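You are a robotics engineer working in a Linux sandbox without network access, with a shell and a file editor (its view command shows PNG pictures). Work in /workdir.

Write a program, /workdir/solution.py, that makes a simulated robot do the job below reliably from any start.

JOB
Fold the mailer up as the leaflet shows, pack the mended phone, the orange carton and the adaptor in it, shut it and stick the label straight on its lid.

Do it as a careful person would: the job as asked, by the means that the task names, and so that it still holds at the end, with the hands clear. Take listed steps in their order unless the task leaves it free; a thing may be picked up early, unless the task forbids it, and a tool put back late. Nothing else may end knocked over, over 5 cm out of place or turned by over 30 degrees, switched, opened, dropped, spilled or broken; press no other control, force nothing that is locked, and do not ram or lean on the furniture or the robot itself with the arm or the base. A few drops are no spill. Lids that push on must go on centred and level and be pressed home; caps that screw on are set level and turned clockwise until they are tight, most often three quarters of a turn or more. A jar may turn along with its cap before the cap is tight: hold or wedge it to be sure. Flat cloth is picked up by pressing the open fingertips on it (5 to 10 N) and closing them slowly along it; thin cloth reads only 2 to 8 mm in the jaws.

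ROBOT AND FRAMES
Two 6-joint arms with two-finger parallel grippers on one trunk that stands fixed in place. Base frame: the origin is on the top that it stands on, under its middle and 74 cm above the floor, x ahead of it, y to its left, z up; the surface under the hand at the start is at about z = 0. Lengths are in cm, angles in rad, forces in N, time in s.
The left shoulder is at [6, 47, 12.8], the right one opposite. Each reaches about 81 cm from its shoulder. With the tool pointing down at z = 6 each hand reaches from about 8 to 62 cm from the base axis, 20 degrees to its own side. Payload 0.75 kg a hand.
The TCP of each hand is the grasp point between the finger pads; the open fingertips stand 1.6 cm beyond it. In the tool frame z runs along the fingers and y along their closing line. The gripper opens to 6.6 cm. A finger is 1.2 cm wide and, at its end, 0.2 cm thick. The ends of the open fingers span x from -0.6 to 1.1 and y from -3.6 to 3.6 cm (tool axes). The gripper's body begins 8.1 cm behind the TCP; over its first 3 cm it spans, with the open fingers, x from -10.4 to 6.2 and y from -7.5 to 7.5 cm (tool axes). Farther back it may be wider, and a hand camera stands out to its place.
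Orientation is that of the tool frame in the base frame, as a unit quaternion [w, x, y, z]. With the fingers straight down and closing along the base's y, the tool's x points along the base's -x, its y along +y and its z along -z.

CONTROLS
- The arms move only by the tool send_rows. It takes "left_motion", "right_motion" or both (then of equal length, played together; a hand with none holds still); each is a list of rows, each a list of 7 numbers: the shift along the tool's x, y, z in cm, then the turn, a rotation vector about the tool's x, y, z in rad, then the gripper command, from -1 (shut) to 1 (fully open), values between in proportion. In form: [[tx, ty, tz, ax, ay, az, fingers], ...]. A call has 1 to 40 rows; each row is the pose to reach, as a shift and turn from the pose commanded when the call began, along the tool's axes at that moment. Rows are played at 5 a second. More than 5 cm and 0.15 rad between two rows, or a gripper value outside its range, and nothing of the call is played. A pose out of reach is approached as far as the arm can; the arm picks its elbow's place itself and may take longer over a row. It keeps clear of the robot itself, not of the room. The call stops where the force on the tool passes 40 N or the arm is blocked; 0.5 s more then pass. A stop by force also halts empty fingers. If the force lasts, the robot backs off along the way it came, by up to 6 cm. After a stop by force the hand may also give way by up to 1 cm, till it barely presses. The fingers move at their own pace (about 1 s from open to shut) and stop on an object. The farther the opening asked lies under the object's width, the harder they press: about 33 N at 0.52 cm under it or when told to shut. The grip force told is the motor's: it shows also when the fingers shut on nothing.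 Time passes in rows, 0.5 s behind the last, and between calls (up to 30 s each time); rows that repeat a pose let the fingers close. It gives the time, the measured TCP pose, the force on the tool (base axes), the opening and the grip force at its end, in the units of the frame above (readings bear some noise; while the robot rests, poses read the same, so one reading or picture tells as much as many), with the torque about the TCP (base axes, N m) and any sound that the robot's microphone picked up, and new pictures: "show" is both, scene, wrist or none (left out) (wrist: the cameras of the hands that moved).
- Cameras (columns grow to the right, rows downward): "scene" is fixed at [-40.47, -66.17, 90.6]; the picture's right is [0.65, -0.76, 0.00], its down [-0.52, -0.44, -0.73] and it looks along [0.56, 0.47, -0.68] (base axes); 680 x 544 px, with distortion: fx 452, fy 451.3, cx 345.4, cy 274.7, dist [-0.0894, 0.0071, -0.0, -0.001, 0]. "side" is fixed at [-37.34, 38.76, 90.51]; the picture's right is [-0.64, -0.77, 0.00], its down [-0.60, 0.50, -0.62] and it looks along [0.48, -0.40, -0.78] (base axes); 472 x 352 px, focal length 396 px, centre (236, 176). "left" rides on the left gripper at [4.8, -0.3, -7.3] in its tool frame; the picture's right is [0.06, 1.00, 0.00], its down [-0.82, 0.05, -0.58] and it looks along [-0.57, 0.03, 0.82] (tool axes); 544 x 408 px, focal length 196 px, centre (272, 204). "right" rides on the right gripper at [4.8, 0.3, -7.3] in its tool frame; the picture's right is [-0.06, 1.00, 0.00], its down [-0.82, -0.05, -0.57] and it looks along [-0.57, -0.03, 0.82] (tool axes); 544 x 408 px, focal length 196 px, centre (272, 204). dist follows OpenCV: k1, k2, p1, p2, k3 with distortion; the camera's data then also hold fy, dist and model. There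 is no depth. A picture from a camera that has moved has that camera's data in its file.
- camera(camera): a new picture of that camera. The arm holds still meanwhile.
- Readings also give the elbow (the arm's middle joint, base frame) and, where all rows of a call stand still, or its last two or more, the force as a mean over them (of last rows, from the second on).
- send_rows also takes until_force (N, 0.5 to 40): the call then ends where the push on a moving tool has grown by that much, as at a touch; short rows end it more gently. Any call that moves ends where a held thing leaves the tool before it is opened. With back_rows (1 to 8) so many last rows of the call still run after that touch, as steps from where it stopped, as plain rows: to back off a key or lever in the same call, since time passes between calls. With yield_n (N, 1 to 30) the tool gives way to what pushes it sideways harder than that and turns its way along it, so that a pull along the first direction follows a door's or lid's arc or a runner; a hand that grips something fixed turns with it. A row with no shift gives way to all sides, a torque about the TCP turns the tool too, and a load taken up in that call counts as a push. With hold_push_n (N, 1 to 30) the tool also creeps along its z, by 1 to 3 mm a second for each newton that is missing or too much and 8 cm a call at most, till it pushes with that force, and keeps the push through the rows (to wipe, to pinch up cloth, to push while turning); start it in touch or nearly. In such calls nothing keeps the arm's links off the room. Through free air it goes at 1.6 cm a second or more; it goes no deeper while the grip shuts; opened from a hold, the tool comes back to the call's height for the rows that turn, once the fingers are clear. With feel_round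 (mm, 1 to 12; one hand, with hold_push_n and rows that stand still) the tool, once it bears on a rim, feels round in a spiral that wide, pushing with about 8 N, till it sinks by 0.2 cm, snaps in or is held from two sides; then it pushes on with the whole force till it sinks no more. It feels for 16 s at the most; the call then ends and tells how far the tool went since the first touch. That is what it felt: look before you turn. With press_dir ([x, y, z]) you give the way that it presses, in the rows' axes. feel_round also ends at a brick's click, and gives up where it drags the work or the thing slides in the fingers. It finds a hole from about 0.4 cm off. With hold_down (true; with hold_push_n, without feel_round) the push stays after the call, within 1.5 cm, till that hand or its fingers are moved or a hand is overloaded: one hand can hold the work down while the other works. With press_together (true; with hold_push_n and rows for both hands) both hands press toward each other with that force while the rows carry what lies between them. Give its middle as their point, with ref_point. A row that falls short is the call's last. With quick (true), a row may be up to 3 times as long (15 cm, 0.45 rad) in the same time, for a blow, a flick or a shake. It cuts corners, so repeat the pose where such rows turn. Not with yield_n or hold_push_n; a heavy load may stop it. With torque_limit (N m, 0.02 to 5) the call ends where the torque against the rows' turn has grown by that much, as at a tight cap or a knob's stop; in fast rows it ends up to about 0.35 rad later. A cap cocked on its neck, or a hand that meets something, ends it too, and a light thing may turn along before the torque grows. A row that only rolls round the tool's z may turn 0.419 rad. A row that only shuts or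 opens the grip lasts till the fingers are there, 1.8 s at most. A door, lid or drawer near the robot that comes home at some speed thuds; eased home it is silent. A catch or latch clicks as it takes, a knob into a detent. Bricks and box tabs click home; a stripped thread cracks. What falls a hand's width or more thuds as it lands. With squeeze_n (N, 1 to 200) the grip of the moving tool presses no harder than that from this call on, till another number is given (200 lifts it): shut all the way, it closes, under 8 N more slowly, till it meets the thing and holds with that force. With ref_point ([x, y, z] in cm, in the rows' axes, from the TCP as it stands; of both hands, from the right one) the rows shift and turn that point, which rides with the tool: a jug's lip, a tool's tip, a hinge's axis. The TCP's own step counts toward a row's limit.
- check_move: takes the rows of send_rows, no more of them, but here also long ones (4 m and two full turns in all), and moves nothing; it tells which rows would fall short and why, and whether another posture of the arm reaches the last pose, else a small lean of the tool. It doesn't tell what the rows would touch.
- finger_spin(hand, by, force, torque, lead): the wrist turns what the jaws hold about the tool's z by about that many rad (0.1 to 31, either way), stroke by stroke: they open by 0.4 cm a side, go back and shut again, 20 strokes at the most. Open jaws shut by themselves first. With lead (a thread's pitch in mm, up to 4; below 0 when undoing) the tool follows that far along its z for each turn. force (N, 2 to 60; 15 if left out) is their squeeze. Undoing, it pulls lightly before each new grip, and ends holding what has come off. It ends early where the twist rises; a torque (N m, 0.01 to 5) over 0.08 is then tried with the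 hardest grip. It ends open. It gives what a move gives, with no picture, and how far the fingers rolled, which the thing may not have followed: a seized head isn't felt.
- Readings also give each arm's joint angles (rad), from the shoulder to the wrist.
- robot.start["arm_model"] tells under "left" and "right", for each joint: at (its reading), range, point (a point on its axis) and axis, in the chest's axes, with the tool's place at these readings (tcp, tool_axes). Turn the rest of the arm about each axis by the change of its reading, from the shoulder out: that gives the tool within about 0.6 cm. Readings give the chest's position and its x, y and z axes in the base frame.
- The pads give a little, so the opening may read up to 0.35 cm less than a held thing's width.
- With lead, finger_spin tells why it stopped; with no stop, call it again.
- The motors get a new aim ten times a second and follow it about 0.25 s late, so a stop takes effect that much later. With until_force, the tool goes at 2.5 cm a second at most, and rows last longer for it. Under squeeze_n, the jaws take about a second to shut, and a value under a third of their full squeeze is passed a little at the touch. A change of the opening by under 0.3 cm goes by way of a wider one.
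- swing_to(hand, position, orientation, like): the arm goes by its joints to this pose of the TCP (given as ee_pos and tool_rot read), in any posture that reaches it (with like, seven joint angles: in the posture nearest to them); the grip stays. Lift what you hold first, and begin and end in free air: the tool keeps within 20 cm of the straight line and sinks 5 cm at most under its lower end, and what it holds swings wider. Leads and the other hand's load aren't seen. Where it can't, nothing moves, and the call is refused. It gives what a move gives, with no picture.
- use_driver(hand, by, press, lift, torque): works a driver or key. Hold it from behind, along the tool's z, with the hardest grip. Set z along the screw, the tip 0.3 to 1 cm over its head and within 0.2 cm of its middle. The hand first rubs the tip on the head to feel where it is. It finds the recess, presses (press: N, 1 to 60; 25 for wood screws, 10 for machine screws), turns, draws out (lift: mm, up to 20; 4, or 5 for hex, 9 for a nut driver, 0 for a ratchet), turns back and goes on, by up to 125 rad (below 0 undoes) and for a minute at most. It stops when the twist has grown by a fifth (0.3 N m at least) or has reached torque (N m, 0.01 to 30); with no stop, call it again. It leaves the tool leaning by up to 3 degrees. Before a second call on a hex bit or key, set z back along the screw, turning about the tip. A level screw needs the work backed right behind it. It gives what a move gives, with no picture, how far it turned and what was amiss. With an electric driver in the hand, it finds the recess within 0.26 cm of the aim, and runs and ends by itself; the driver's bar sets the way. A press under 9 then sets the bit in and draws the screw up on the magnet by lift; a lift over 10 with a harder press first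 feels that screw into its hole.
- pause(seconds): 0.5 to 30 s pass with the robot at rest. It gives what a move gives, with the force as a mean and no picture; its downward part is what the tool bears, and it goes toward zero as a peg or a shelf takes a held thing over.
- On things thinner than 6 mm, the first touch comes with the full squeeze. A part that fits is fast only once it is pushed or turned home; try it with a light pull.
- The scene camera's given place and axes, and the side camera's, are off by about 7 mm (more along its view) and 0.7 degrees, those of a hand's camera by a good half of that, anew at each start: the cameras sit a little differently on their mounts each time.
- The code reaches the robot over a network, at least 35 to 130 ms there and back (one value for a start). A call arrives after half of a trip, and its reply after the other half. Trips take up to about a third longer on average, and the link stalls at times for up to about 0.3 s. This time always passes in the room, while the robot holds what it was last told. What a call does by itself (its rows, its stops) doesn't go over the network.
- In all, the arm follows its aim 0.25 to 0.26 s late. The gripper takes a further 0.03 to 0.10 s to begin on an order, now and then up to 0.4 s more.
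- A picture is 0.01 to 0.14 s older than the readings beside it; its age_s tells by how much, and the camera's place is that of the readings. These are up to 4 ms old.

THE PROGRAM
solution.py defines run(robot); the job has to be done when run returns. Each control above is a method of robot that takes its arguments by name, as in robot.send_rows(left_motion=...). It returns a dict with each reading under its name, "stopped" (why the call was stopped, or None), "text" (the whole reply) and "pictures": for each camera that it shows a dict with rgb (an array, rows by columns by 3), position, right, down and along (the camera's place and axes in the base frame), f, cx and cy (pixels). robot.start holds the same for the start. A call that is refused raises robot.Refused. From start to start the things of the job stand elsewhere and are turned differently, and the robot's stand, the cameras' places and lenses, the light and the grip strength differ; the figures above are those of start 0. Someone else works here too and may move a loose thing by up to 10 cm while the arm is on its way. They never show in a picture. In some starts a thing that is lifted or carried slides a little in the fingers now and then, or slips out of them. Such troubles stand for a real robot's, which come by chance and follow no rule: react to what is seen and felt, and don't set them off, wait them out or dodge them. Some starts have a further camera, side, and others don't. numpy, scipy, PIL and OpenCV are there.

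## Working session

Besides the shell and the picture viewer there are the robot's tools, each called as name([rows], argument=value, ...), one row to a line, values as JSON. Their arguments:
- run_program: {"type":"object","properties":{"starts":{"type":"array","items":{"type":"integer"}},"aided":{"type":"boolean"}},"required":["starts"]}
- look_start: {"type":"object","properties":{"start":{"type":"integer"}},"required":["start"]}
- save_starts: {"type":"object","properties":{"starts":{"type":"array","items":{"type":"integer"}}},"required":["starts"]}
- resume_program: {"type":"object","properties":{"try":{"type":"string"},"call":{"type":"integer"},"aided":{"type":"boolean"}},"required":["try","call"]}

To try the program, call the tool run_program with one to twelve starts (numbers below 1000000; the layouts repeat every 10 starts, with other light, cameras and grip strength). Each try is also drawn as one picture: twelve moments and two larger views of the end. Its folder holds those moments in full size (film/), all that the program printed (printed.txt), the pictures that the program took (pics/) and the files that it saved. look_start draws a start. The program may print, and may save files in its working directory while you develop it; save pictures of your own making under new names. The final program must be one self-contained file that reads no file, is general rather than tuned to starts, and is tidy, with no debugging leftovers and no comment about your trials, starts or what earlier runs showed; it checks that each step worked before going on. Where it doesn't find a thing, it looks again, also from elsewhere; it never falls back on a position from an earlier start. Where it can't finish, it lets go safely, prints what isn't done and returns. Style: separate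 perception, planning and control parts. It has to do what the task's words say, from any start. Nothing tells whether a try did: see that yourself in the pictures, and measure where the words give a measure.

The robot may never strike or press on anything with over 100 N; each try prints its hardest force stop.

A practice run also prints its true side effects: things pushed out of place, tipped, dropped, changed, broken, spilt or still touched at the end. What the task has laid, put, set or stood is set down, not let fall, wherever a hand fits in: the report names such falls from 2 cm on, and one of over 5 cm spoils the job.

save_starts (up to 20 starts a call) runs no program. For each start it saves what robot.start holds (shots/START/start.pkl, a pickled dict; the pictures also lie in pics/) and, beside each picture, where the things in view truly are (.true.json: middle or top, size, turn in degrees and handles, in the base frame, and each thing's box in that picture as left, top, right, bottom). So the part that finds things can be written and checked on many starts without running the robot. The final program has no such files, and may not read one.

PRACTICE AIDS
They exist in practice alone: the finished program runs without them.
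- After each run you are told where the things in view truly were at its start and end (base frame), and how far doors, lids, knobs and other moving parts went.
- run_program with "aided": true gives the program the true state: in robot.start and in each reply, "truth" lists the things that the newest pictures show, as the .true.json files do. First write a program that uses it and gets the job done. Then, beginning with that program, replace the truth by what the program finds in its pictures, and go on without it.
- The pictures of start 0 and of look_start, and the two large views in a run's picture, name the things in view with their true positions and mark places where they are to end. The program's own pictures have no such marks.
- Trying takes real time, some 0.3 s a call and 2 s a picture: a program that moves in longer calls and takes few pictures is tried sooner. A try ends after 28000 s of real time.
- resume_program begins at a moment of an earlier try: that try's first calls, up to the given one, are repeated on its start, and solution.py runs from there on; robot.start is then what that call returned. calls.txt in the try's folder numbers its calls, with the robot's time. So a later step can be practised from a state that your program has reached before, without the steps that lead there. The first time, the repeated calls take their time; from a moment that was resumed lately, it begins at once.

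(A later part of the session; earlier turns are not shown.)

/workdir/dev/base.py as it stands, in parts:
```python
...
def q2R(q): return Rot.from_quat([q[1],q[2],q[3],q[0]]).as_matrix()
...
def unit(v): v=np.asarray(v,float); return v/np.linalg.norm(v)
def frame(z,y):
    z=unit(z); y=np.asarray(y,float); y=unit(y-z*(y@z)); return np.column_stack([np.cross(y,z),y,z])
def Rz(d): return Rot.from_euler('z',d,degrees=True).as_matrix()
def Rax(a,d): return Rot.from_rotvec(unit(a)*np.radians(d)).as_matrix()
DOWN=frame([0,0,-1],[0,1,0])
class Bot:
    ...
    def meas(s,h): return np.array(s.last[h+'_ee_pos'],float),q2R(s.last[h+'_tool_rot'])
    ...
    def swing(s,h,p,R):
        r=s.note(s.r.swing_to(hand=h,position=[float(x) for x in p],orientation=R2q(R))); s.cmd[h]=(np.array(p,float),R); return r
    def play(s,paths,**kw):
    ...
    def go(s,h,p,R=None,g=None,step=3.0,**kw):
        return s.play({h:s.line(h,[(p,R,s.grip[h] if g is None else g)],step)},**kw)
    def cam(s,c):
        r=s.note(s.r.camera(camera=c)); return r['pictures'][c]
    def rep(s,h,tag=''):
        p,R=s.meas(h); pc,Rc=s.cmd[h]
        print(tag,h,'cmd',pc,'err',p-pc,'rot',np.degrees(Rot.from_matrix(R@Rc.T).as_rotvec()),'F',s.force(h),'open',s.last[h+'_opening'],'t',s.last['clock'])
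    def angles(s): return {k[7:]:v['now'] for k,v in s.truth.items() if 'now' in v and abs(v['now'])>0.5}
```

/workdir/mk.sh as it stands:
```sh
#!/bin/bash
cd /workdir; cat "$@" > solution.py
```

View /workdir/pics/a.png

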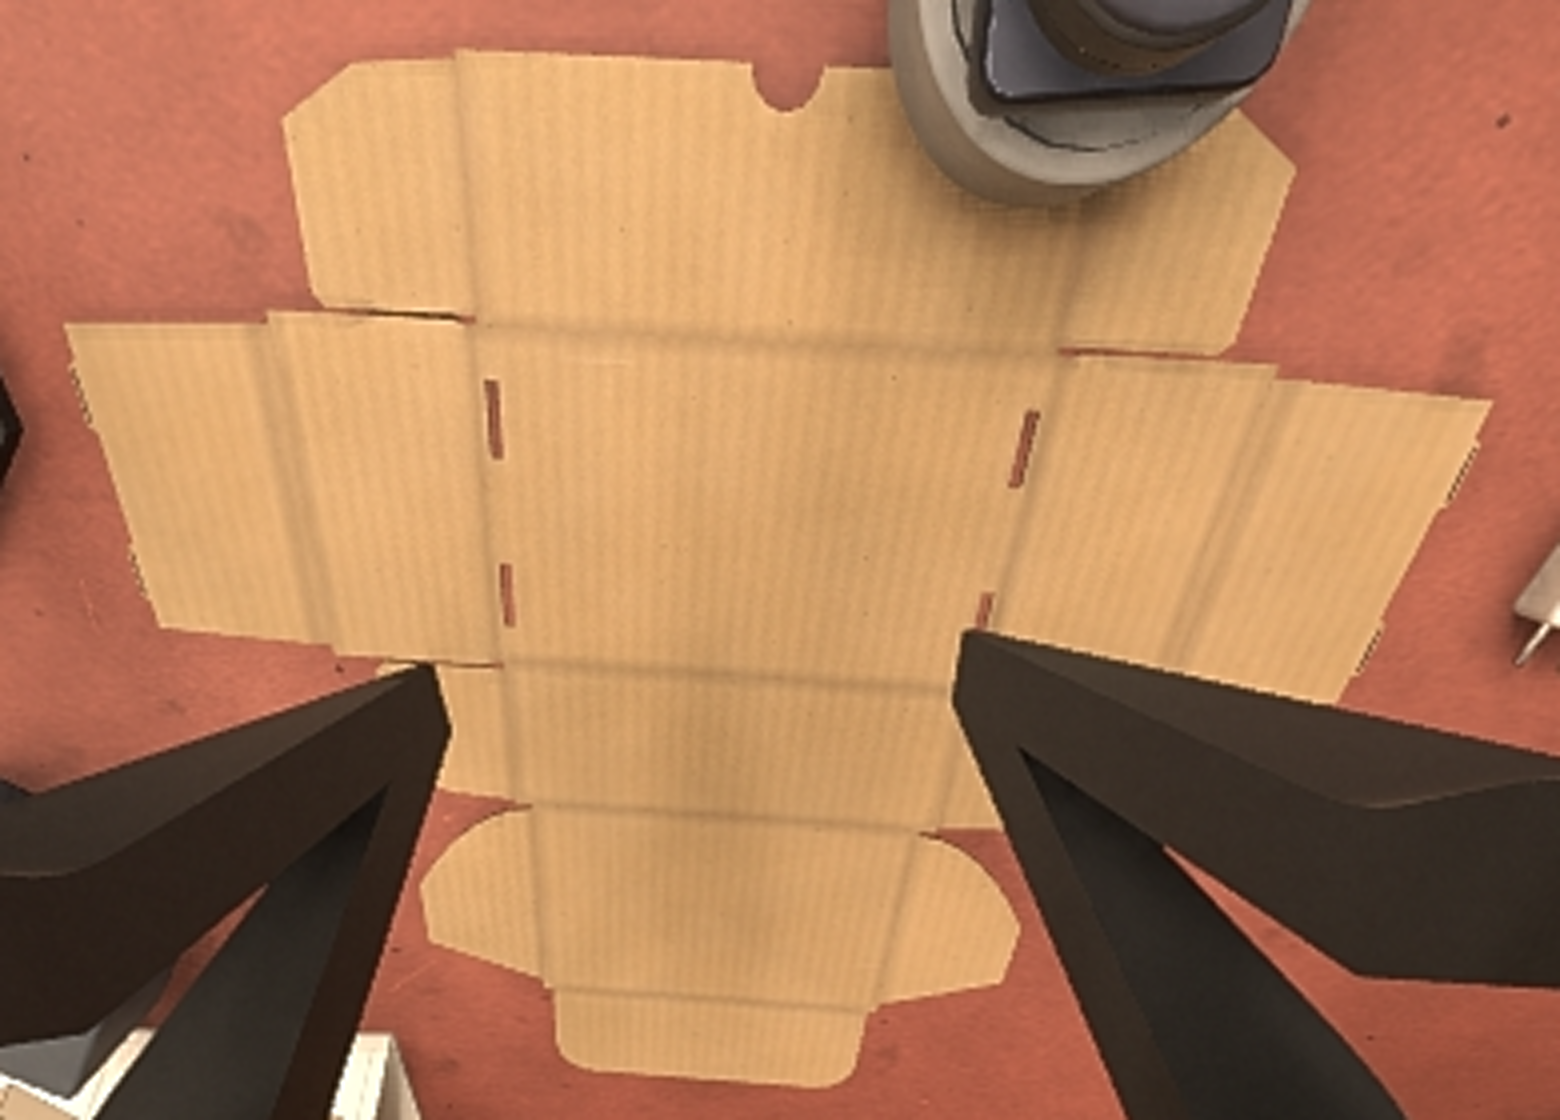

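```bash
cd /workdir; cat > rect0.py <<'E'
import cv2,numpy as np,json
from scipy.spatial.transform import Rotation as Rot
np.set_printoptions(precision=2,suppress=True)
P=np.array([(-6.15,-10.3),(-6.15,10.3),(6.15,-10.3),(13.25,-9.2),(13.25,9.2),(25.2,-9.2),(25.2,9.2),(-6.15,-17.42),(-6.15,17.42),(6.15,-17.42)])
q=np.array([(472,320),(1062,352),(500,665),(532,805),(920,833),(545,988),(878,1005),(268,312),(1277,365),(333,653)])/4+[100-0.375,-0.375]
c=json.load(open('runs/002_start0/pics/002_right.json'))
K=np.array([[c['f'],0,c['cx']-.5],[0,c['f'],c['cy']-.5],[0,0,1]])
P3=np.c_[P,np.full(len(P),0.3)]
ok,rv,tv=cv2.solvePnP(P3,q,K,None)
print(cv2.projectPoints(P3,rv,tv,K,None)[0][:,0]-q)
R=cv2.Rodrigues(rv)[0]; A=Rot.from_euler('z',-4.8,degrees=True).as_matrix()
print('cam',A@(-R.T@tv[:,0])+[14.5,-9,0],c['position'])
Rr=np.array([c['right'],c['down'],c['along']]).T
print('rot err',np.degrees(Rot.from_matrix(A@R.T@Rr.T).as_rotvec()))
s=28; us=np.arange(-15,33,1/s); vs=np.arange(-27,2,1/s)
U,V=np.meshgrid(us,vs)
pp=cv2.projectPoints(np.c_[U.ravel(),V.ravel(),np.full(U.size,.3)],rv,tv,K,None)[0].reshape(*U.shape,2).astype(np.float32)
im=cv2.remap(cv2.imread('runs/002_start0/pics/002_right.png'),pp[...,0],pp[...,1],cv2.INTER_CUBIC)
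for u in range(-14,33,2):
    for v in range(-26,2,2): cv2.circle(im,(int((u+15)*s),int((v+27)*s)),1,(255,0,0),-1)
    cv2.putText(im,str(u),(int((u+15)*s)-8,12),0,.4,(255,255,255),1)
for v in range(-26,2,2): cv2.putText(im,str(v),(0,int((v+27)*s)+4),0,.4,(255,255,255),1)
cv2.imwrite('pics/a.png',im)
E
python3 rect0.py
```

```text
[[-0.58  0.72]
 [ 1.04  0.55]
 [-0.34 -1.  ]
 [ 0.45 -0.14]
 [ 0.18 -1.31]
 [ 0.32  0.15]
 [-0.15  1.14]
 [-0.46  0.04]
 [-0.5   0.05]
 [ 0.25 -0.39]]
cam [ 8.17 -9.86 32.07] [7.32, -8.25, 31.36]
rot err [-0.68  3.3   0.86]
```

View /workdir/pics/a.png

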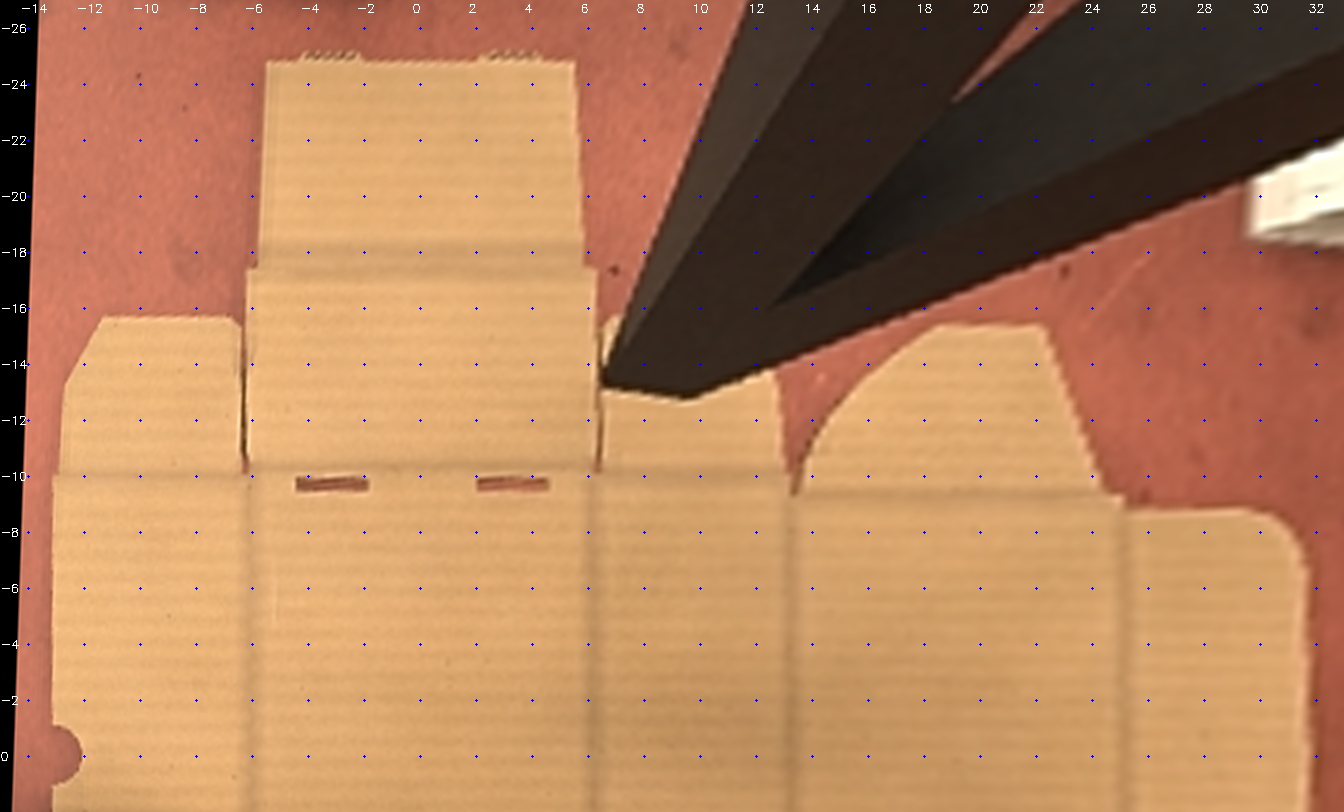

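```bash
cd /workdir; cat > dev/e2.py <<'E'
def tcp(tip,R): return np.array(tip,float)-R@[0.25,0,1.6]
def tipof(b,h):
    p,R=b.meas(h); return p+R@[0.25,0,1.6]
def run(robot):
    b=Bot(robot)
    RR=Rz(90)@DOWN
    b.go('right',tcp([17.5,-6,8],RR),RR)
    for z in (3,2,1.5,1,0.5,0,-0.5,-1):
        b.go('right',tcp([17.5,-6,z],RR)); b.rep('right',f'{z} {tipof(b,"right")}')
    RL=frame([0,-np.sin(.7),-np.cos(.7)],[0,1,0])
    b.go('left',tcp([19,21.5,10],RL),RL,g=-1)
    for z in (3,2,1.5,1,0.5,0,-0.5):
        b.go('left',tcp([19,21.5,z],RL)); b.rep('left',f'{z} {tipof(b,"left")}')
    b.cam('right'); b.cam('left')
    for y in (20.5,19.5,19,18.5,18,17.5,17,16.5):
        b.go('left',tcp([19,y,-0.2],RL)); b.rep('left',f'{y} {tipof(b,"left")}')
    b.cam('right'); b.cam('side');print(b.angles(),b.truth['mailer'])
    for y,z in ((16.5,.5),(16.5,1),(16.4,1.5),(16.2,2),(16,3),(15,4)):
        b.go('left',tcp([19,y,z],RL)); b.rep('left',f'{y} {z} {tipof(b,"left")}'); b.cam('right'); print(b.angles())
E
./mk.sh dev/base.py dev/e2.py
```

```text
(no output)
```

run_program(starts=[4], aided=true)

```text
start 4: the program ran to its end; ended at 35 s after 41 calls; force stops 11, the hardest at 47 N; side effects: send box is still touched; picture: runs/003_start4/film.png
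truly, at the start (base frame, cm): mailer middle [17.5, -6.2, 0.2], turned -90.0 degrees; mended phone middle [5.6, 23.2, 0.8], turned -80.0 degrees; mailer inside top [17.9, -6.2, 0.3], turned -90.0 degrees; orange carton middle [15.2, 32.7, 0.8], turned -48.0 degrees; adaptor middle [33.2, 15.6, 1.1], turned -78.0 degrees; label middle [29.4, -33.5, 7.5], turned -90.0 degrees; mailer lid middle [36.8, -6.2, 0.2], turned to -0.0 degrees (shut 90.0, open 0.0); mailer back wall middle [27.3, -6.2, 0.2], turned to -0.0 degrees (shut 90.0, open 0.0); mailer right lid wing middle [36.8, -18.0, 0.2], turned to 0.0 degrees (shut 90.0, open 0.0); mailer tuck flap middle [46.0, -6.2, 0.2], turned to -0.0 degrees (shut 90.0, open 0.0); mailer right back ear middle [27.1, -18.9, 0.2], turned to 0.0 degrees (shut 90.0, open 0.0); mailer left lid wing middle [36.8, 5.7, 0.2], turned to 0.0 degrees (shut 90.0, open 0.0); brown tape roll middle [54.5, 40.0, 2.4], turned -90.0 degrees; mailer left back ear middle [27.1, 6.6, 0.2], turned to 0.0 degrees (shut 90.0, open 0.0); mailer right outer wall middle [17.5, -20.1, 0.2], turned to 0.0 degrees (shut 90.0, open 0.0); label feeder middle [33.2, -33.4, 3.8], turned -90.0 degrees
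truly, at the end (base frame, cm): mailer middle [17.6, -6.1, 0.2], turned -90.0 degrees; mended phone middle [5.6, 23.2, 0.8], turned -80.0 degrees; mailer inside top [18.0, -6.1, 0.3], turned -90.0 degrees; orange carton middle [15.2, 32.7, 0.8], turned -48.0 degrees; adaptor middle [33.2, 15.6, 1.1], turned -78.0 degrees; label middle [29.4, -33.5, 7.5], turned -90.0 degrees; mailer left inner wall middle [17.6, 15.5, 0.2], turned to -0.0 degrees (shut 90.0, open 0.0); mailer left wall top middle [17.6, 11.7, 0.2], turned to -0.0 degrees (shut 90.0, open 0.0); mailer front wall middle [7.9, -6.1, 0.2], turned to -0.0 degrees (shut 90.0, open 0.0); mailer left outer wall middle [17.6, 7.8, 0.2], turned to 0.0 degrees (shut 90.0, open 0.0); mailer back wall middle [27.3, -6.1, 0.2], turned to 0.0 degrees (shut 90.0, open 0.0); mailer left back ear middle [27.1, 6.6, 0.2], turned to 0.0 degrees (shut 90.0, open 0.0); mailer right outer wall middle [17.5, -20.0, 0.2], turned to 0.0 degrees (shut 90.0, open 0.0); mailer left front ear middle [8.0, 6.6, 0.2], turned to -0.0 degrees (shut 90.0, open 0.0); mailer right front ear middle [8.0, -18.9, 0.2], turned to 0.0 degrees (shut 90.0, open 0.0); mailer right back ear middle [27.1, -18.9, 0.2], turned to 0.0 degrees (shut 90.0, open 0.0)
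truly, parts that move: mailer lid turns from 90 (shut) to 0 (open) degrees: -0 at the start, -0 to -0 on the way, -0 at the end; mailer back wall turns from 90 (shut) to 0 (open) degrees: -0 at the start, -0 to -0 on the way, 0 at the end; mailer right lid wing turns from 90 (shut) to 0 (open) degrees: 0 at the start, 0 to 0 on the way, 0 at the end; mailer tuck flap turns from 90 (shut) to 0 (open) degrees: -0 at the start, -0 to -0 on the way, -0 at the end; mailer right back ear turns from 90 (shut) to 0 (open) degrees: 0 at the start, 0 to 0 on the way, 0 at the end; mailer left lid wing turns from 90 (shut) to 0 (open) degrees: 0 at the start, 0 to 0 on the way, 0 at the end; mailer left back ear turns from 90 (shut) to 0 (open) degrees: 0 at the start, 0 to 0 on the way, 0 at the end; mailer right outer wall turns from 90 (shut) to 0 (open) degrees: 0 at the start, 0 to 0 on the way, 0 at the end
.58] left cmd [19.68 21.62  1.77] err [0. 0. 0.] rot [0. 0. 0.] F [-1.1 -2.4 -1.9] open 0.0 t 23.6
STOP stopped in row 1 (left hand): the force on the tool passed its limit at 40 N (the readings are from after the stop); the commanded pose is now the measured one
18 [19.47 20.45  0.6 ] left cmd [19.65 21.53  1.79] err [0. 0. 0.] rot [0. 0. 0.] F [ 0.1 -1.5  1.3] open 0.0 t 24.5
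STOP stopped in row 2 (left hand): the force on the tool passed its limit at 42 N (the readings are from after the stop); the commanded pose is now the measured one
17.5 [19.49 20.25  0.63] left cmd [19.66 21.33  1.82] err [0. 0. 0.] rot [0. 0. 0.] F [-0.4 -1.9  1.1] open 0.0 t 25.6
STOP stopped in row 2 (left hand): the force on the tool passed its limit at 43 N (the readings are from after the stop); the commanded pose is now the measured one
17 [19.42 20.22  0.56] left cmd [19.59 21.3   1.75] err [0. 0. 0.] rot [0. 0. 0.] F [ 0.1 -1.6 -3.4] open 0.0 t 26.6
STOP stopped in row 2 (left hand): the force on the tool passed its limit at 47 N (the readings are from after the stop); the commanded pose is now the measured one
16.5 [19.46 20.1   0.57] left cmd [19.62 21.19  1.76] err [0. 0. 0.] rot [0. 0. 0.] F [ 2.2 -1.6 -3.8] open 0.0 t 27.6
{} {'name': 'mailer', 'centre': [17.6, -6.1, 0.2], 'size': [20.6, 12.3, 0.3], 'yaw': -90.0, 'tilt': 0, 'foot_top_z': [0.0, 0.3]}
STOP stopped in row 2 (left hand): the force on the tool passed its limit at 42 N (the readings are from after the stop); the commanded pose is now the measured one
16.5 0.5 [19.36 19.92  0.57] left cmd [19.52 21.01  1.76] err [0. 0. 0.] rot [0. 0. 0.] F [-0.8 -1.2  2.9] open 0.0 t 28.9
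{}
STOP stopped in row 2 (left hand): the force on the tool passed its limit at 46 N (the readings are from after the stop); the commanded pose is now the measured one
16.5 1 [19.32 19.63  0.54] left cmd [19.47 20.71  1.74] err [0. 0. 0.] rot [0. 0. 0.] F [ 0.9 -0.2 -0.6] open 0.0 t 30.2
{}
16.4 1.5 [18.84 16.72  1.54] left cmd [19.25 17.43  2.72] err [-0.26  0.37  0.02] rot [ 0.26 -0.04 -0.1 ] F [-4.5  7.2  1.6] open 0.0 t 31.4
{}
16.2 2 [18.84 16.59  1.54] left cmd [19.25 17.23  3.22] err [-0.25  0.43 -0.48] rot [ 0.5   0.44 -0.15] F [-1.4  1.4 -3.7] open 0.0 t 32.4
{}
16 3 [18.89 16.33  2.38] left cmd [19.25 17.03  4.22] err [-0.2   0.37 -0.63] rot [0.6  0.67 0.13] F [-0.2  1.5 -4.7] open 0.0 t 33.3
{}
15 4 [18.87 15.37  3.41] left cmd [19.25 16.03  5.22] err [-0.22  0.41 -0.6 ] rot [0.71 0.63 0.03] F [ 0.8  0.5 -5.1] open 0.0 t 34.3
{}
```

```bash
cd /workdir; cut -c1-190 runs/003_start4/printed.txt | head -28; ls runs/003_start4/pics/*.png | head -8
```

```text
3 [17.62 -5.9   3.54] right cmd [17.5  -5.75  4.6 ] err [0.1  0.08 0.54] rot [ 0.81 -0.65 -0.16] F [0.6 1.9 4.2] open 6.6 t 4.2
2 [17.65 -5.82  2.61] right cmd [17.5  -5.75  3.6 ] err [0.13 0.16 0.61] rot [ 0.81 -0.65 -0.16] F [0.4 1.7 4.4] open 6.6 t 5.0
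1.5 [17.65 -5.77  2.04] right cmd [17.5  -5.75  3.1 ] err [0.13 0.21 0.54] rot [ 0.73 -0.57 -0.16] F [1.1 1.6 3.6] open 6.6 t 5.9
1 [17.66 -5.76  1.58] right cmd [17.5  -5.75  2.6 ] err [0.14 0.22 0.58] rot [ 0.81 -0.65 -0.16] F [0.9 1.4 3.9] open 6.6 t 6.7
0.5 [17.66 -5.84  1.08] right cmd [17.5  -5.75  2.1 ] err [0.14 0.14 0.58] rot [ 0.81 -0.65 -0.16] F [0.2 1.8 4.9] open 6.6 t 7.5
0 [17.68 -5.79  0.54] right cmd [17.5  -5.75  1.6 ] err [0.16 0.19 0.54] rot [ 0.81 -0.65 -0.16] F [0.6 1.6 3.6] open 6.6 t 8.4
-0.5 [17.7  -5.74  0.31] right cmd [17.5  -5.75  1.1 ] err [0.18 0.24 0.81] rot [ 0.81 -0.65 -0.32] F [-0.2  0.2 10.5] open 6.57 t 9.2
-1 [17.73 -5.69  0.3 ] right cmd [17.5  -5.75  0.6 ] err [0.21 0.28 1.3 ] rot [ 1.05 -0.73 -1.13] F [-1.9 -3.6 18.7] open 6.57 t 10.1
3 [19.16 21.44  3.45] left cmd [19.25 22.53  4.22] err [ 0.14 -0.05  0.45] rot [-0.28 -0.87 -0.05] F [ 1.1 -0.7  4.7] open 0.0 t 13.8
2 [19.19 21.46  2.44] left cmd [19.25 22.53  3.22] err [ 0.17 -0.03  0.44] rot [-0.28 -0.91 -0.16] F [ 2.4 -1.5  4.9] open 0.0 t 14.7
1.5 [19.33 21.35  1.9 ] left cmd [19.25 22.53  2.72] err [ 0.31 -0.14  0.4 ] rot [-0.24 -0.79  0.17] F [1.6 0.6 4.3] open 0.0 t 15.5
1 [19.44 21.24  1.52] left cmd [19.25 22.53  2.22] err [ 0.42 -0.25  0.52] rot [-0.39 -0.94  0.1 ] F [ 1.1 -1.1  4.9] open 0.0 t 16.4
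0.5 [19.39 21.34  0.9 ] left cmd [19.25 22.53  1.72] err [ 0.37 -0.15  0.4 ] rot [-0.28 -1.02 -0.12] F [ 0.7 -1.4  3.6] open 0.0 t 17.2
0 [19.45 21.31  0.54] left cmd [19.25 22.53  1.22] err [ 0.43 -0.18  0.54] rot [-0.39 -1.13 -0.08] F [-2.9  5.9 12.5] open 0.0 t 18.1
STOP stopped in row 1 (left hand): the force on the tool passed its limit at 44 N (the readings are from after the stop); the commanded pose is now the measured one
-0.5 [19.48 21.31  0.55] left cmd [19.7  22.37  1.76] err [0. 0. 0.] rot [0. 0. 0.] F [ 0.9  0.8 -1.9] open 0.0 t 19.3
STOP stopped in row 1 (left hand): the force on the tool passed its limit at 47 N (the readings are from after the stop); the commanded pose is now the measured one
20.5 [19.53 21.21  0.54] left cmd [19.74 22.27  1.74] err [0. 0. 0.] rot [0. 0. 0.] F [-0.7  0.  -0.9] open 0.0 t 20.6
STOP stopped in row 1 (left hand): the force on the tool passed its limit at 42 N (the readings are from after the stop); the commanded pose is now the measured one
19.5 [19.55 20.95  0.56] left cmd [19.74 22.02  1.76] err [0. 0. 0.] rot [0. 0. 0.] F [2.8 0.1 0.3] open 0.0 t 21.6
STOP stopped in row 1 (left hand): the force on the tool passed its limit at 45 N (the readings are from after the stop); the commanded pose is now the measured one
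19 [19.54 20.73  0.57] left cmd [19.73 21.8   1.77] err [0. 0. 0.] rot [0. 0. 0.] F [1.  0.8 0.5] open 0.0 t 22.6
STOP stopped in row 1 (left hand): the force on the tool passed its limit at 40 N (the readings are from after the stop); the commanded pose is now the measured one
18.5 [19.5  20.54  0.58] left cmd [19.68 21.62  1.77] err [0. 0. 0.] rot [0. 0. 0.] F [-1.1 -2.4 -1.9] open 0.0 t 23.6
STOP stopped in row 1 (left hand): the force on the tool passed its limit at 40 N (the readings are from after the stop); the commanded pose is now the measured one
18 [19.47 20.45  0.6 ] left cmd [19.65 21.53  1.79] err [0. 0. 0.] rot [0. 0. 0.] F [ 0.1 -1.5  1.3] open 0.0 t 24.5
STOP stopped in row 2 (left hand): the force on the tool passed its limit at 42 N (the readings are from after the stop); the commanded pose is now the measured one
17.5 [19.49 20.25  0.63] left cmd [19.66 21.33  1.82] err [0. 0. 0.] rot [0. 0. 0.] F [-0.4 -1.9  1.1] open 0.0 t 25.6
runs/003_start4/pics/000_left.png
runs/003_start4/pics/000_right.png
runs/003_start4/pics/000_scene.png
runs/003_start4/pics/000_side.png
runs/003_start4/pics/021_right.png
runs/003_start4/pics/022_left.png
runs/003_start4/pics/033_right.png
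runs/003_start4/pics/034_side.png
```

```bash
cd /workdir; cat > dev/e3.py <<'E'
def tcp(tip,R): return np.array(tip,float)-R@[0.25,0,1.6]
def run(robot):
    b=Bot(robot); rng=np.random.default_rng(1); log=[]
    c=np.array(b.truth['mailer']['centre'])
    for h,o,sg in (('left','right',1),('right','left',-1)):
        b.swing(o,[26,-sg*34,28],DOWN)
        b.swing(h,[24,sg*10,22],DOWN)
        for k in range(30):
            p=np.array([rng.uniform(14,36),c[1]+sg*rng.uniform(-8,20),rng.uniform(7,22)])
            yaw=rng.uniform(-100,100)-sg*30
            a=rng.uniform(-70,70)-sg*90; tilt=rng.uniform(0,50) if k%3 else 0
            d=np.array([np.cos(np.radians(a)),np.sin(np.radians(a)),0])
            R=Rax(np.cross(d,[0,0,1]),tilt)@Rz(yaw)@DOWN
            if (p-R[:,2]*20)[0]<8: continue
            b.go(h,p,R)
            pic=b.cam(h)
            log.append(dict(h=h,cmd=b.cmd[h],read={k:v for k,v in b.last.items() if k not in('pictures',)},pic=pic))
        b.swing(h,[24,sg*10,24],DOWN)
    pickle.dump(dict(start=robot.start,log=log,truth=b.truth),open('log.pkl','wb'))
E
./mk.sh dev/base.py dev/e3.py
```

```text
(no output)
```

run_program(starts=[4,2], aided=true)

```text
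start 4: the program ran to its end; ended at 168 s after 126 calls; force stops 5, the hardest at 61 N; side effects: none; picture: runs/004_start4/film.png
truly, at the start (base frame, cm): mailer middle [17.5, -6.2, 0.2], turned -90.0 degrees; mended phone middle [5.6, 23.2, 0.8], turned -80.0 degrees; mailer inside top [17.9, -6.2, 0.3], turned -90.0 degrees; orange carton middle [15.2, 32.7, 0.8], turned -48.0 degrees; adaptor middle [33.2, 15.6, 1.1], turned -78.0 degrees; label middle [29.4, -33.5, 7.5], turned -90.0 degrees; mailer lid middle [36.8, -6.2, 0.2], turned to -0.0 degrees (shut 90.0, open 0.0); mailer back wall middle [27.3, -6.2, 0.2], turned to -0.0 degrees (shut 90.0, open 0.0); mailer right lid wing middle [36.8, -18.0, 0.2], turned to 0.0 degrees (shut 90.0, open 0.0); mailer tuck flap middle [46.0, -6.2, 0.2], turned to -0.0 degrees (shut 90.0, open 0.0); mailer right back ear middle [27.1, -18.9, 0.2], turned to 0.0 degrees (shut 90.0, open 0.0); mailer left lid wing middle [36.8, 5.7, 0.2], turned to 0.0 degrees (shut 90.0, open 0.0); brown tape roll middle [54.5, 40.0, 2.4], turned -90.0 degrees; mailer left back ear middle [27.1, 6.6, 0.2], turned to 0.0 degrees (shut 90.0, open 0.0); mailer right outer wall middle [17.5, -20.1, 0.2], turned to 0.0 degrees (shut 90.0, open 0.0); label feeder middle [33.2, -33.4, 3.8], turned -90.0 degrees
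truly, at the end (base frame, cm): mailer middle [16.7, -7.9, 0.2], turned -88.0 degrees; mended phone middle [5.6, 23.2, 0.8], turned -80.0 degrees; mailer inside top [17.1, -7.9, 0.3], turned -88.0 degrees; orange carton middle [15.2, 32.7, 0.8], turned -48.0 degrees; adaptor middle [33.2, 15.6, 1.1], turned -78.0 degrees; label middle [29.4, -33.5, 7.5], turned -90.0 degrees; mailer back wall middle [26.4, -7.6, 0.2], turned to 0.0 degrees (shut 90.0, open 0.0); mailer right back ear middle [26.7, -20.3, 0.2], turned to 0.3 degrees (shut 90.0, open 0.0); mailer lid middle [36.0, -7.2, 0.2], turned to -0.0 degrees (shut 90.0, open 0.0); mailer right outer wall middle [17.2, -21.8, 0.2], turned to 0.1 degrees (shut 90.0, open 0.0); mailer left back ear middle [25.9, 5.2, 0.2], turned to 0.4 degrees (shut 90.0, open 0.0); mailer right lid wing middle [36.4, -19.1, 0.2], turned to 0.1 degrees (shut 90.0, open 0.0); mailer front wall middle [7.1, -8.2, 0.2], turned to 0.1 degrees (shut 90.0, open 0.0); mailer right wall top middle [17.4, -25.7, 0.2], turned to -0.0 degrees (shut 90.0, open 0.0); mailer left outer wall middle [16.3, 6.0, 0.2], turned to 0.0 degrees (shut 90.0, open 0.0); mailer left lid wing middle [35.6, 4.6, 0.2], turned to 0.0 degrees (shut 90.0, open 0.0)
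truly, parts that move: mailer lid turns from 90 (shut) to 0 (open) degrees: -0 at the start, -0 to -0 on the way, -0 at the end; mailer back wall turns from 90 (shut) to 0 (open) degrees: -0 at the start, -0 to 0.1 on the way, 0 at the end; mailer right lid wing turns from 90 (shut) to 0 (open) degrees: 0 at the start, 0 to 0.1 on the way, 0.1 at the end; mailer tuck flap turns from 90 (shut) to 0 (open) degrees: -0 at the start, -0 to -0 on the way, 0 at the end; mailer right back ear turns from 90 (shut) to 0 (open) degrees: 0 at the start, 0 to 0.3 on the way, 0.3 at the end; mailer left lid wing turns from 90 (shut) to 0 (open) degrees: 0 at the start, 0 to 0 on the way, 0 at the end; mailer left back ear turns from 90 (shut) to 0 (open) degrees: 0 at the start, 0 to 0.4 on the way, 0.4 at the end; mailer right outer wall turns from 90 (shut) to 0 (open) degrees: 0 at the start, 0 to 0.1 on the way, 0.1 at the end
STOP stopped in row 5 (right hand): the force on the tool passed its limit at 40 N (the readings are from after the stop); the commanded pose is now the measured one
STOP stopped in row 11 (right hand): the force on the tool passed its limit at 40 N (the readings are from after the stop); the commanded pose is now the measured one
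STOP stopped in row 5 (right hand): the force on the tool passed its limit at 49 N (the readings are from after the stop); the commanded pose is now the measured one
STOP stopped in row 7 (right hand): the force on the tool passed its limit at 50 N (the readings are from after the stop); the commanded pose is now the measured one
STOP stopped in row 19 (right hand): the force on the tool passed its limit at 61 N (the readings are from after the stop); the commanded pose is now the measured one

start 2: the program ran to its end; ended at 159 s after 126 calls; force stops 4, the hardest at 65 N; side effects: none; picture: runs/004_start2/film.png
truly, at the start (base frame, cm): mailer middle [19.9, -4.8, 0.2], turned -102.0 degrees; mended phone middle [6.2, 21.9, 0.8], turned -108.0 degrees; mailer inside top [20.3, -4.9, 0.3], turned -102.0 degrees; orange carton middle [6.2, 33.3, 0.8], turned -110.0 degrees; adaptor middle [27.7, 23.9, 1.1], turned -108.0 degrees; label middle [24.0, -46.6, 7.5], turned -78.0 degrees; mailer lid middle [38.7, -8.9, 0.2], turned to -0.0 degrees (shut 90.0, open 0.0); mailer back wall middle [29.4, -6.9, 0.2], turned to -0.0 degrees (shut 90.0, open 0.0); mailer right lid wing middle [36.2, -20.5, 0.2], turned to 0.0 degrees (shut 90.0, open 0.0); mailer right back ear middle [26.6, -19.3, 0.2], turned to 0.0 degrees (shut 90.0, open 0.0); mailer tuck flap middle [47.7, -10.9, 0.2], turned to -0.0 degrees (shut 90.0, open 0.0); mailer left lid wing middle [41.3, 2.6, 0.2], turned to 0.0 degrees (shut 90.0, open 0.0); mailer left inner wall middle [24.6, 16.3, 0.2], turned to 0.0 degrees (shut 90.0, open 0.0); mailer right outer wall middle [17.0, -18.4, 0.2], turned to 0.0 degrees (shut 90.0, open 0.0); mailer left back ear middle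 [32.0, 5.6, 0.2], turned to 0.0 degrees (shut 90.0, open 0.0); mailer left wall top middle [23.7, 12.5, 0.2], turned to 0.0 degrees (shut 90.0, open 0.0)
truly, at the end (base frame, cm): mailer middle [19.4, -5.9, 0.2], turned -101.0 degrees; mended phone middle [6.2, 21.9, 0.8], turned -108.0 degrees; mailer inside top [19.8, -6.0, 0.3], turned -101.0 degrees; orange carton middle [6.2, 33.3, 0.8], turned -110.0 degrees; adaptor middle [27.7, 23.9, 1.1], turned -108.0 degrees; label middle [24.0, -46.6, 7.5], turned -78.0 degrees; mailer back wall middle [29.0, -7.7, 0.2], turned to 0.1 degrees (shut 90.0, open 0.0); mailer right back ear middle [26.5, -20.3, 0.2], turned to 0.1 degrees (shut 90.0, open 0.0); mailer right outer wall middle [16.8, -19.6, 0.2], turned to 0.0 degrees (shut 90.0, open 0.0); mailer lid middle [38.3, -9.5, 0.2], turned to -0.1 degrees (shut 90.0, open 0.0); mailer right wall top middle [16.1, -23.4, 0.2], turned to -0.0 degrees (shut 90.0, open 0.0); mailer front wall middle [9.9, -4.2, 0.2], turned to 0.1 degrees (shut 90.0, open 0.0); mailer right lid wing middle [36.2, -21.2, 0.2], turned to 0.0 degrees (shut 90.0, open 0.0); mailer left back ear middle [31.2, 4.8, 0.2], turned to 0.1 degrees (shut 90.0, open 0.0); mailer right front ear middle [7.6, -16.7, 0.2], turned to 0.0 degrees (shut 90.0, open 0.0); mailer left outer wall middle [22.0, 7.7, 0.2], turned to 0.0 degrees (shut 90.0, open 0.0)
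truly, parts that move: mailer lid turns from 90 (shut) to 0 (open) degrees: -0 at the start, -0.1 to -0 on the way, -0.1 at the end; mailer back wall turns from 90 (shut) to 0 (open) degrees: -0 at the start, -0 to 0.1 on the way, 0.1 at the end; mailer right lid wing turns from 90 (shut) to 0 (open) degrees: 0 at the start, 0 to 0 on the way, 0 at the end; mailer right back ear turns from 90 (shut) to 0 (open) degrees: 0 at the start, 0 to 0.1 on the way, 0.1 at the end; mailer tuck flap turns from 90 (shut) to 0 (open) degrees: -0 at the start, -0 to -0 on the way, 0 at the end; mailer left lid wing turns from 90 (shut) to 0 (open) degrees: 0 at the start, 0 to 0 on the way, 0 at the end; mailer left inner wall turns from 90 (shut) to 0 (open) degrees: 0 at the start, 0 to 0 on the way, 0 at the end; mailer right outer wall turns from 90 (shut) to 0 (open) degrees: 0 at the start, 0 to 0.1 on the way, 0 at the end
STOP stopped in row 5 (right hand): the force on the tool passed its limit at 40 N (the readings are from after the stop); the commanded pose is now the measured one
STOP stopped in row 4 (right hand): the force on the tool passed its limit at 65 N (the readings are from after the stop); the commanded pose is now the measured one
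STOP stopped in row 8 (right hand): the force on the tool passed its limit at 46 N (the readings are from after the stop); the commanded pose is now the measured one
STOP stopped in row 19 (right hand): the force on the tool passed its limit at 40 N (the readings are from after the stop); the commanded pose is now the measured one
```

```bash
cd /workdir; cat > dev/kin.py <<'E'
JOINTS=[0,1,3,4,5,6]
def skew(a): return np.array([[0,-a[2],a[1]],[a[2],0,-a[0]],[-a[1],a[0],0]])
def expm(rv):
    t=np.linalg.norm(rv)
    if t<1e-12: return np.eye(3)
    K=skew(rv/t); return np.eye(3)+np.sin(t)*K+(1-np.cos(t))*K@K
def logm(R): return Rot.from_matrix(R).as_rotvec()
class Chain:
    def __init__(s,start,h):
        m=start['arm_model'][h]; c=np.array(start['chest position'])
        s.q0=np.array(m['at'])[JOINTS]; s.lim=np.array(m['range'])[JOINTS]
        s.pts=np.array(m['point'])[JOINTS]+c; s.ax=np.array([unit(a) for a in np.array(m['axis'])[JOINTS]])
        s.p0=np.array(m['tcp'])+c; s.R0=Rot.from_matrix(np.array(m['tool_axes']).T).as_matrix()
    def links(s,q):
        R=np.eye(3); t=np.zeros(3); P=[]; A=[]
        for j in range(6):
            P.append(R@s.pts[j]+t); A.append(R@s.ax[j])
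            Rj=expm(s.ax[j]*(q[j]-s.q0[j])); t=t+R@(s.pts[j]-Rj@s.pts[j]); R=R@Rj
        return R@s.p0+t,R@s.R0,np.array(P),np.array(A)
    def fk(s,q): return s.links(q)[:2]
    def jac(s,q):
        p,R,P,A=s.links(q); return np.vstack([np.cross(A,p-P).T,A.T])
    def ik(s,p,R,q):
        q=np.array(q,float)
        for _ in range(60):
            p1,R1,P,A=s.links(q); e=np.r_[p-p1,20*logm(R@R1.T)]
            if np.abs(e).max()<1e-4: break
            J=np.vstack([np.cross(A,p1-P).T,20*A.T]); d=np.linalg.solve(J.T@J+1e-2*np.eye(6),J.T@e)
            q+=d*min(1,0.4/np.abs(d).max())
        return q
E
cat > an1.py <<'E'
exec(open('dev/base.py').read()); exec(open('dev/kin.py').read())
import sys
np.set_printoptions(precision=3)
D=pickle.load(open(sys.argv[1]+'/log.pkl','rb'))
for h in('left','right'):
    ch=Chain(D['start'],h); qp=None
    for e in D['log'][:14]+D['log'][30:40]:
        if e['h']!=h: continue
        r=e['read']; q=np.array(r[h+'_joint angles'])[JOINTS]; p,R=ch.fk(q)
        qc=ch.ik(*e['cmd'],q)
        print(h[0],'fk-read',(p-r[h+'_ee_pos']).round(2),np.degrees(logm(R@q2R(r[h+'_tool_rot']).T)).round(1),'q-qc mrad',((q-qc)*1000).round(0),'dq',None if qp is None else (q-qp).round(1)); qp=q
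E
python3 an1.py runs/004_start4
```

```text
l fk-read [-0.05  0.01 -0.01] [ 0.   0.1 -0.1] q-qc mrad [ 6. -1.  5. -1.  2. -1.] dq None
l fk-read [ 0.03  0.01 -0.01] [0.1 0.  0.1] q-qc mrad [ 1.  3. 19. -6. -7.  5.] dq [-0.2  0.1 -0.2  0.6  0.3 -1.7]
l fk-read [-0.02 -0.01 -0.03] [0.1 0.1 0. ] q-qc mrad [ 4. -1. 32.  3. -9.  7.] dq [ 0.3  0.4 -1.  -0.6  0.3 -0.4]
l fk-read [0.04 0.01 0.01] [ 0.  -0.   0.1] q-qc mrad [ -4.  53. -88.  -3.  47. -77.] dq [ 0.1  0.3 -0.3 -0.1  0.1  1.6]
l fk-read [-0.02  0.02  0.02] [ 0.1 -0.   0.1] q-qc mrad [ -45.   45.  -31.   17.   19. -109.] dq [-0.3 -1.1  1.4  0.1 -0.5 -0.4]
l fk-read [ 0.02  0.01 -0.04] [ 0.1 -0.1 -0. ] q-qc mrad [-103.   11.    4.  229.   23. -347.] dq [ 0.2 -0.3  0.7  0.2 -0.8 -2.2]
l fk-read [-0.02 -0.06 -0.03] [-0.1  0.   0.1] q-qc mrad [-22.  16. -13.  -3.   2. -91.] dq [-0.1  0.6 -0.6 -0.3  0.7  1.5]
l fk-read [-0.07  0.02 -0.04] [ 0.   0.1 -0.2] q-qc mrad [-38.  42. -24.  -3.  73. -80.] dq [ 0.  -0.2  0.1  0.7 -0.  -0. ]
l fk-read [0.02 0.   0.06] [-0.1  0.   0. ] q-qc mrad [ -33.    3.    8.   65.  -23. -113.] dq [ 0.2  0.1 -0.2 -1.  -0.3 -0.9]
l fk-read [-0.04 -0.05  0.02] [-0.  -0.  -0.1] q-qc mrad [  31.  -24.   -0.  -68. -130. -100.] dq [-0.1  0.7 -1.3  0.2  1.  -0.2]
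l fk-read [-0.06 -0.05  0.03] [-0.  -0.  -0.1] q-qc mrad [ -27. -158.  349.  -22. -346. -138.] dq [-0.3 -0.7  1.3  0.1 -0.5  0.7]
l fk-read [-0.   -0.01 -0.01] [ 0. -0.  0.] q-qc mrad [ -45. -116.  251.   35. -189. -307.] dq [-0.1 -0.   0.1  0.6 -0.1 -1. ]
l fk-read [ 0.01 -0.04 -0.03] [-0. -0. -0.] q-qc mrad [ -45.  -51.  185.  -12. -308. -147.] dq [ 0.1  0.1  0.2 -0.6 -0.3  1. ]
l fk-read [-0.06  0.   -0.01] [ 0.1 -0.  -0.1] q-qc mrad [ -33.    8.  224. -695. -140.  620.] dq [ 0.5  0.   0.3 -1.6 -0.4  2.6]
r fk-read [-0.04  0.03 -0.02] [ 0.   0.1 -0. ] q-qc mrad [-1.  5. 15.  1.  5.  1.] dq None
r fk-read [ 0.    0.02 -0.02] [-0.1 -0.   0.1] q-qc mrad [ 5. 29. -2. -8. 11.  5.] dq [ 0.2 -0.1  0.4 -0.2 -0.9 -1.7]
r fk-read [-0.   -0.03 -0.01] [-0.1  0.1 -0. ] q-qc mrad [  38.   69.  -15. -205.   19.  636.] dq [ 0.  -0.3  0.3 -0.3 -0.2 -2.3]
r fk-read [ 0.01 -0.02 -0.03] [-0.   0.  -0.1] q-qc mrad [  192.   178.   -32.  -490.  -932. -2533.] dq [ 0. -0.  0. -0. -0.  0.]
r fk-read [-0.01  0.01  0.04] [-0.   0.1 -0. ] q-qc mrad [  284.   524.  -792.  -474.   250. -2496.] dq [-0.   0.4 -0.4  0.2  0.4  1. ]
r fk-read [-0.02  0.01  0.06] [-0.  -0.2  0.1] q-qc mrad [  127.  -134.   604. -1774.  -468. -1584.] dq [-0.  -0.3  0.7 -1.  -0.2  1.2]
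r fk-read [ 0.03 -0.03 -0.01] [ 0.  -0.  -0.1] q-qc mrad [  808.  -116.   560. -1221.  -901. -1298.] dq [ 0.4 -0.  -0.1  0.  -0.2  0.5]
r fk-read [-0.04 -0.03 -0.01] [ 0.1  0.1 -0. ] q-qc mrad [  153.  -540.  1289. -1634.  -744. -1733.] dq [-0.3 -0.3  0.4  0.   0.1 -1.1]
r fk-read [-0.03 -0.02 -0.04] [-0.1 -0.  -0. ] q-qc mrad [ 2.  1.  0.  5.  2. -3.] dq [-0.   0.3  0.  -0.8 -0.2  0.6]
r fk-read [-0.04 -0.04 -0.  ] [ 0.  -0.  -0.1] q-qc mrad [   60.  -664.  1488.  -334. -1397.  1517.] dq [-0.2 -0.  -0.3  1.7 -0.2 -2.3]
```

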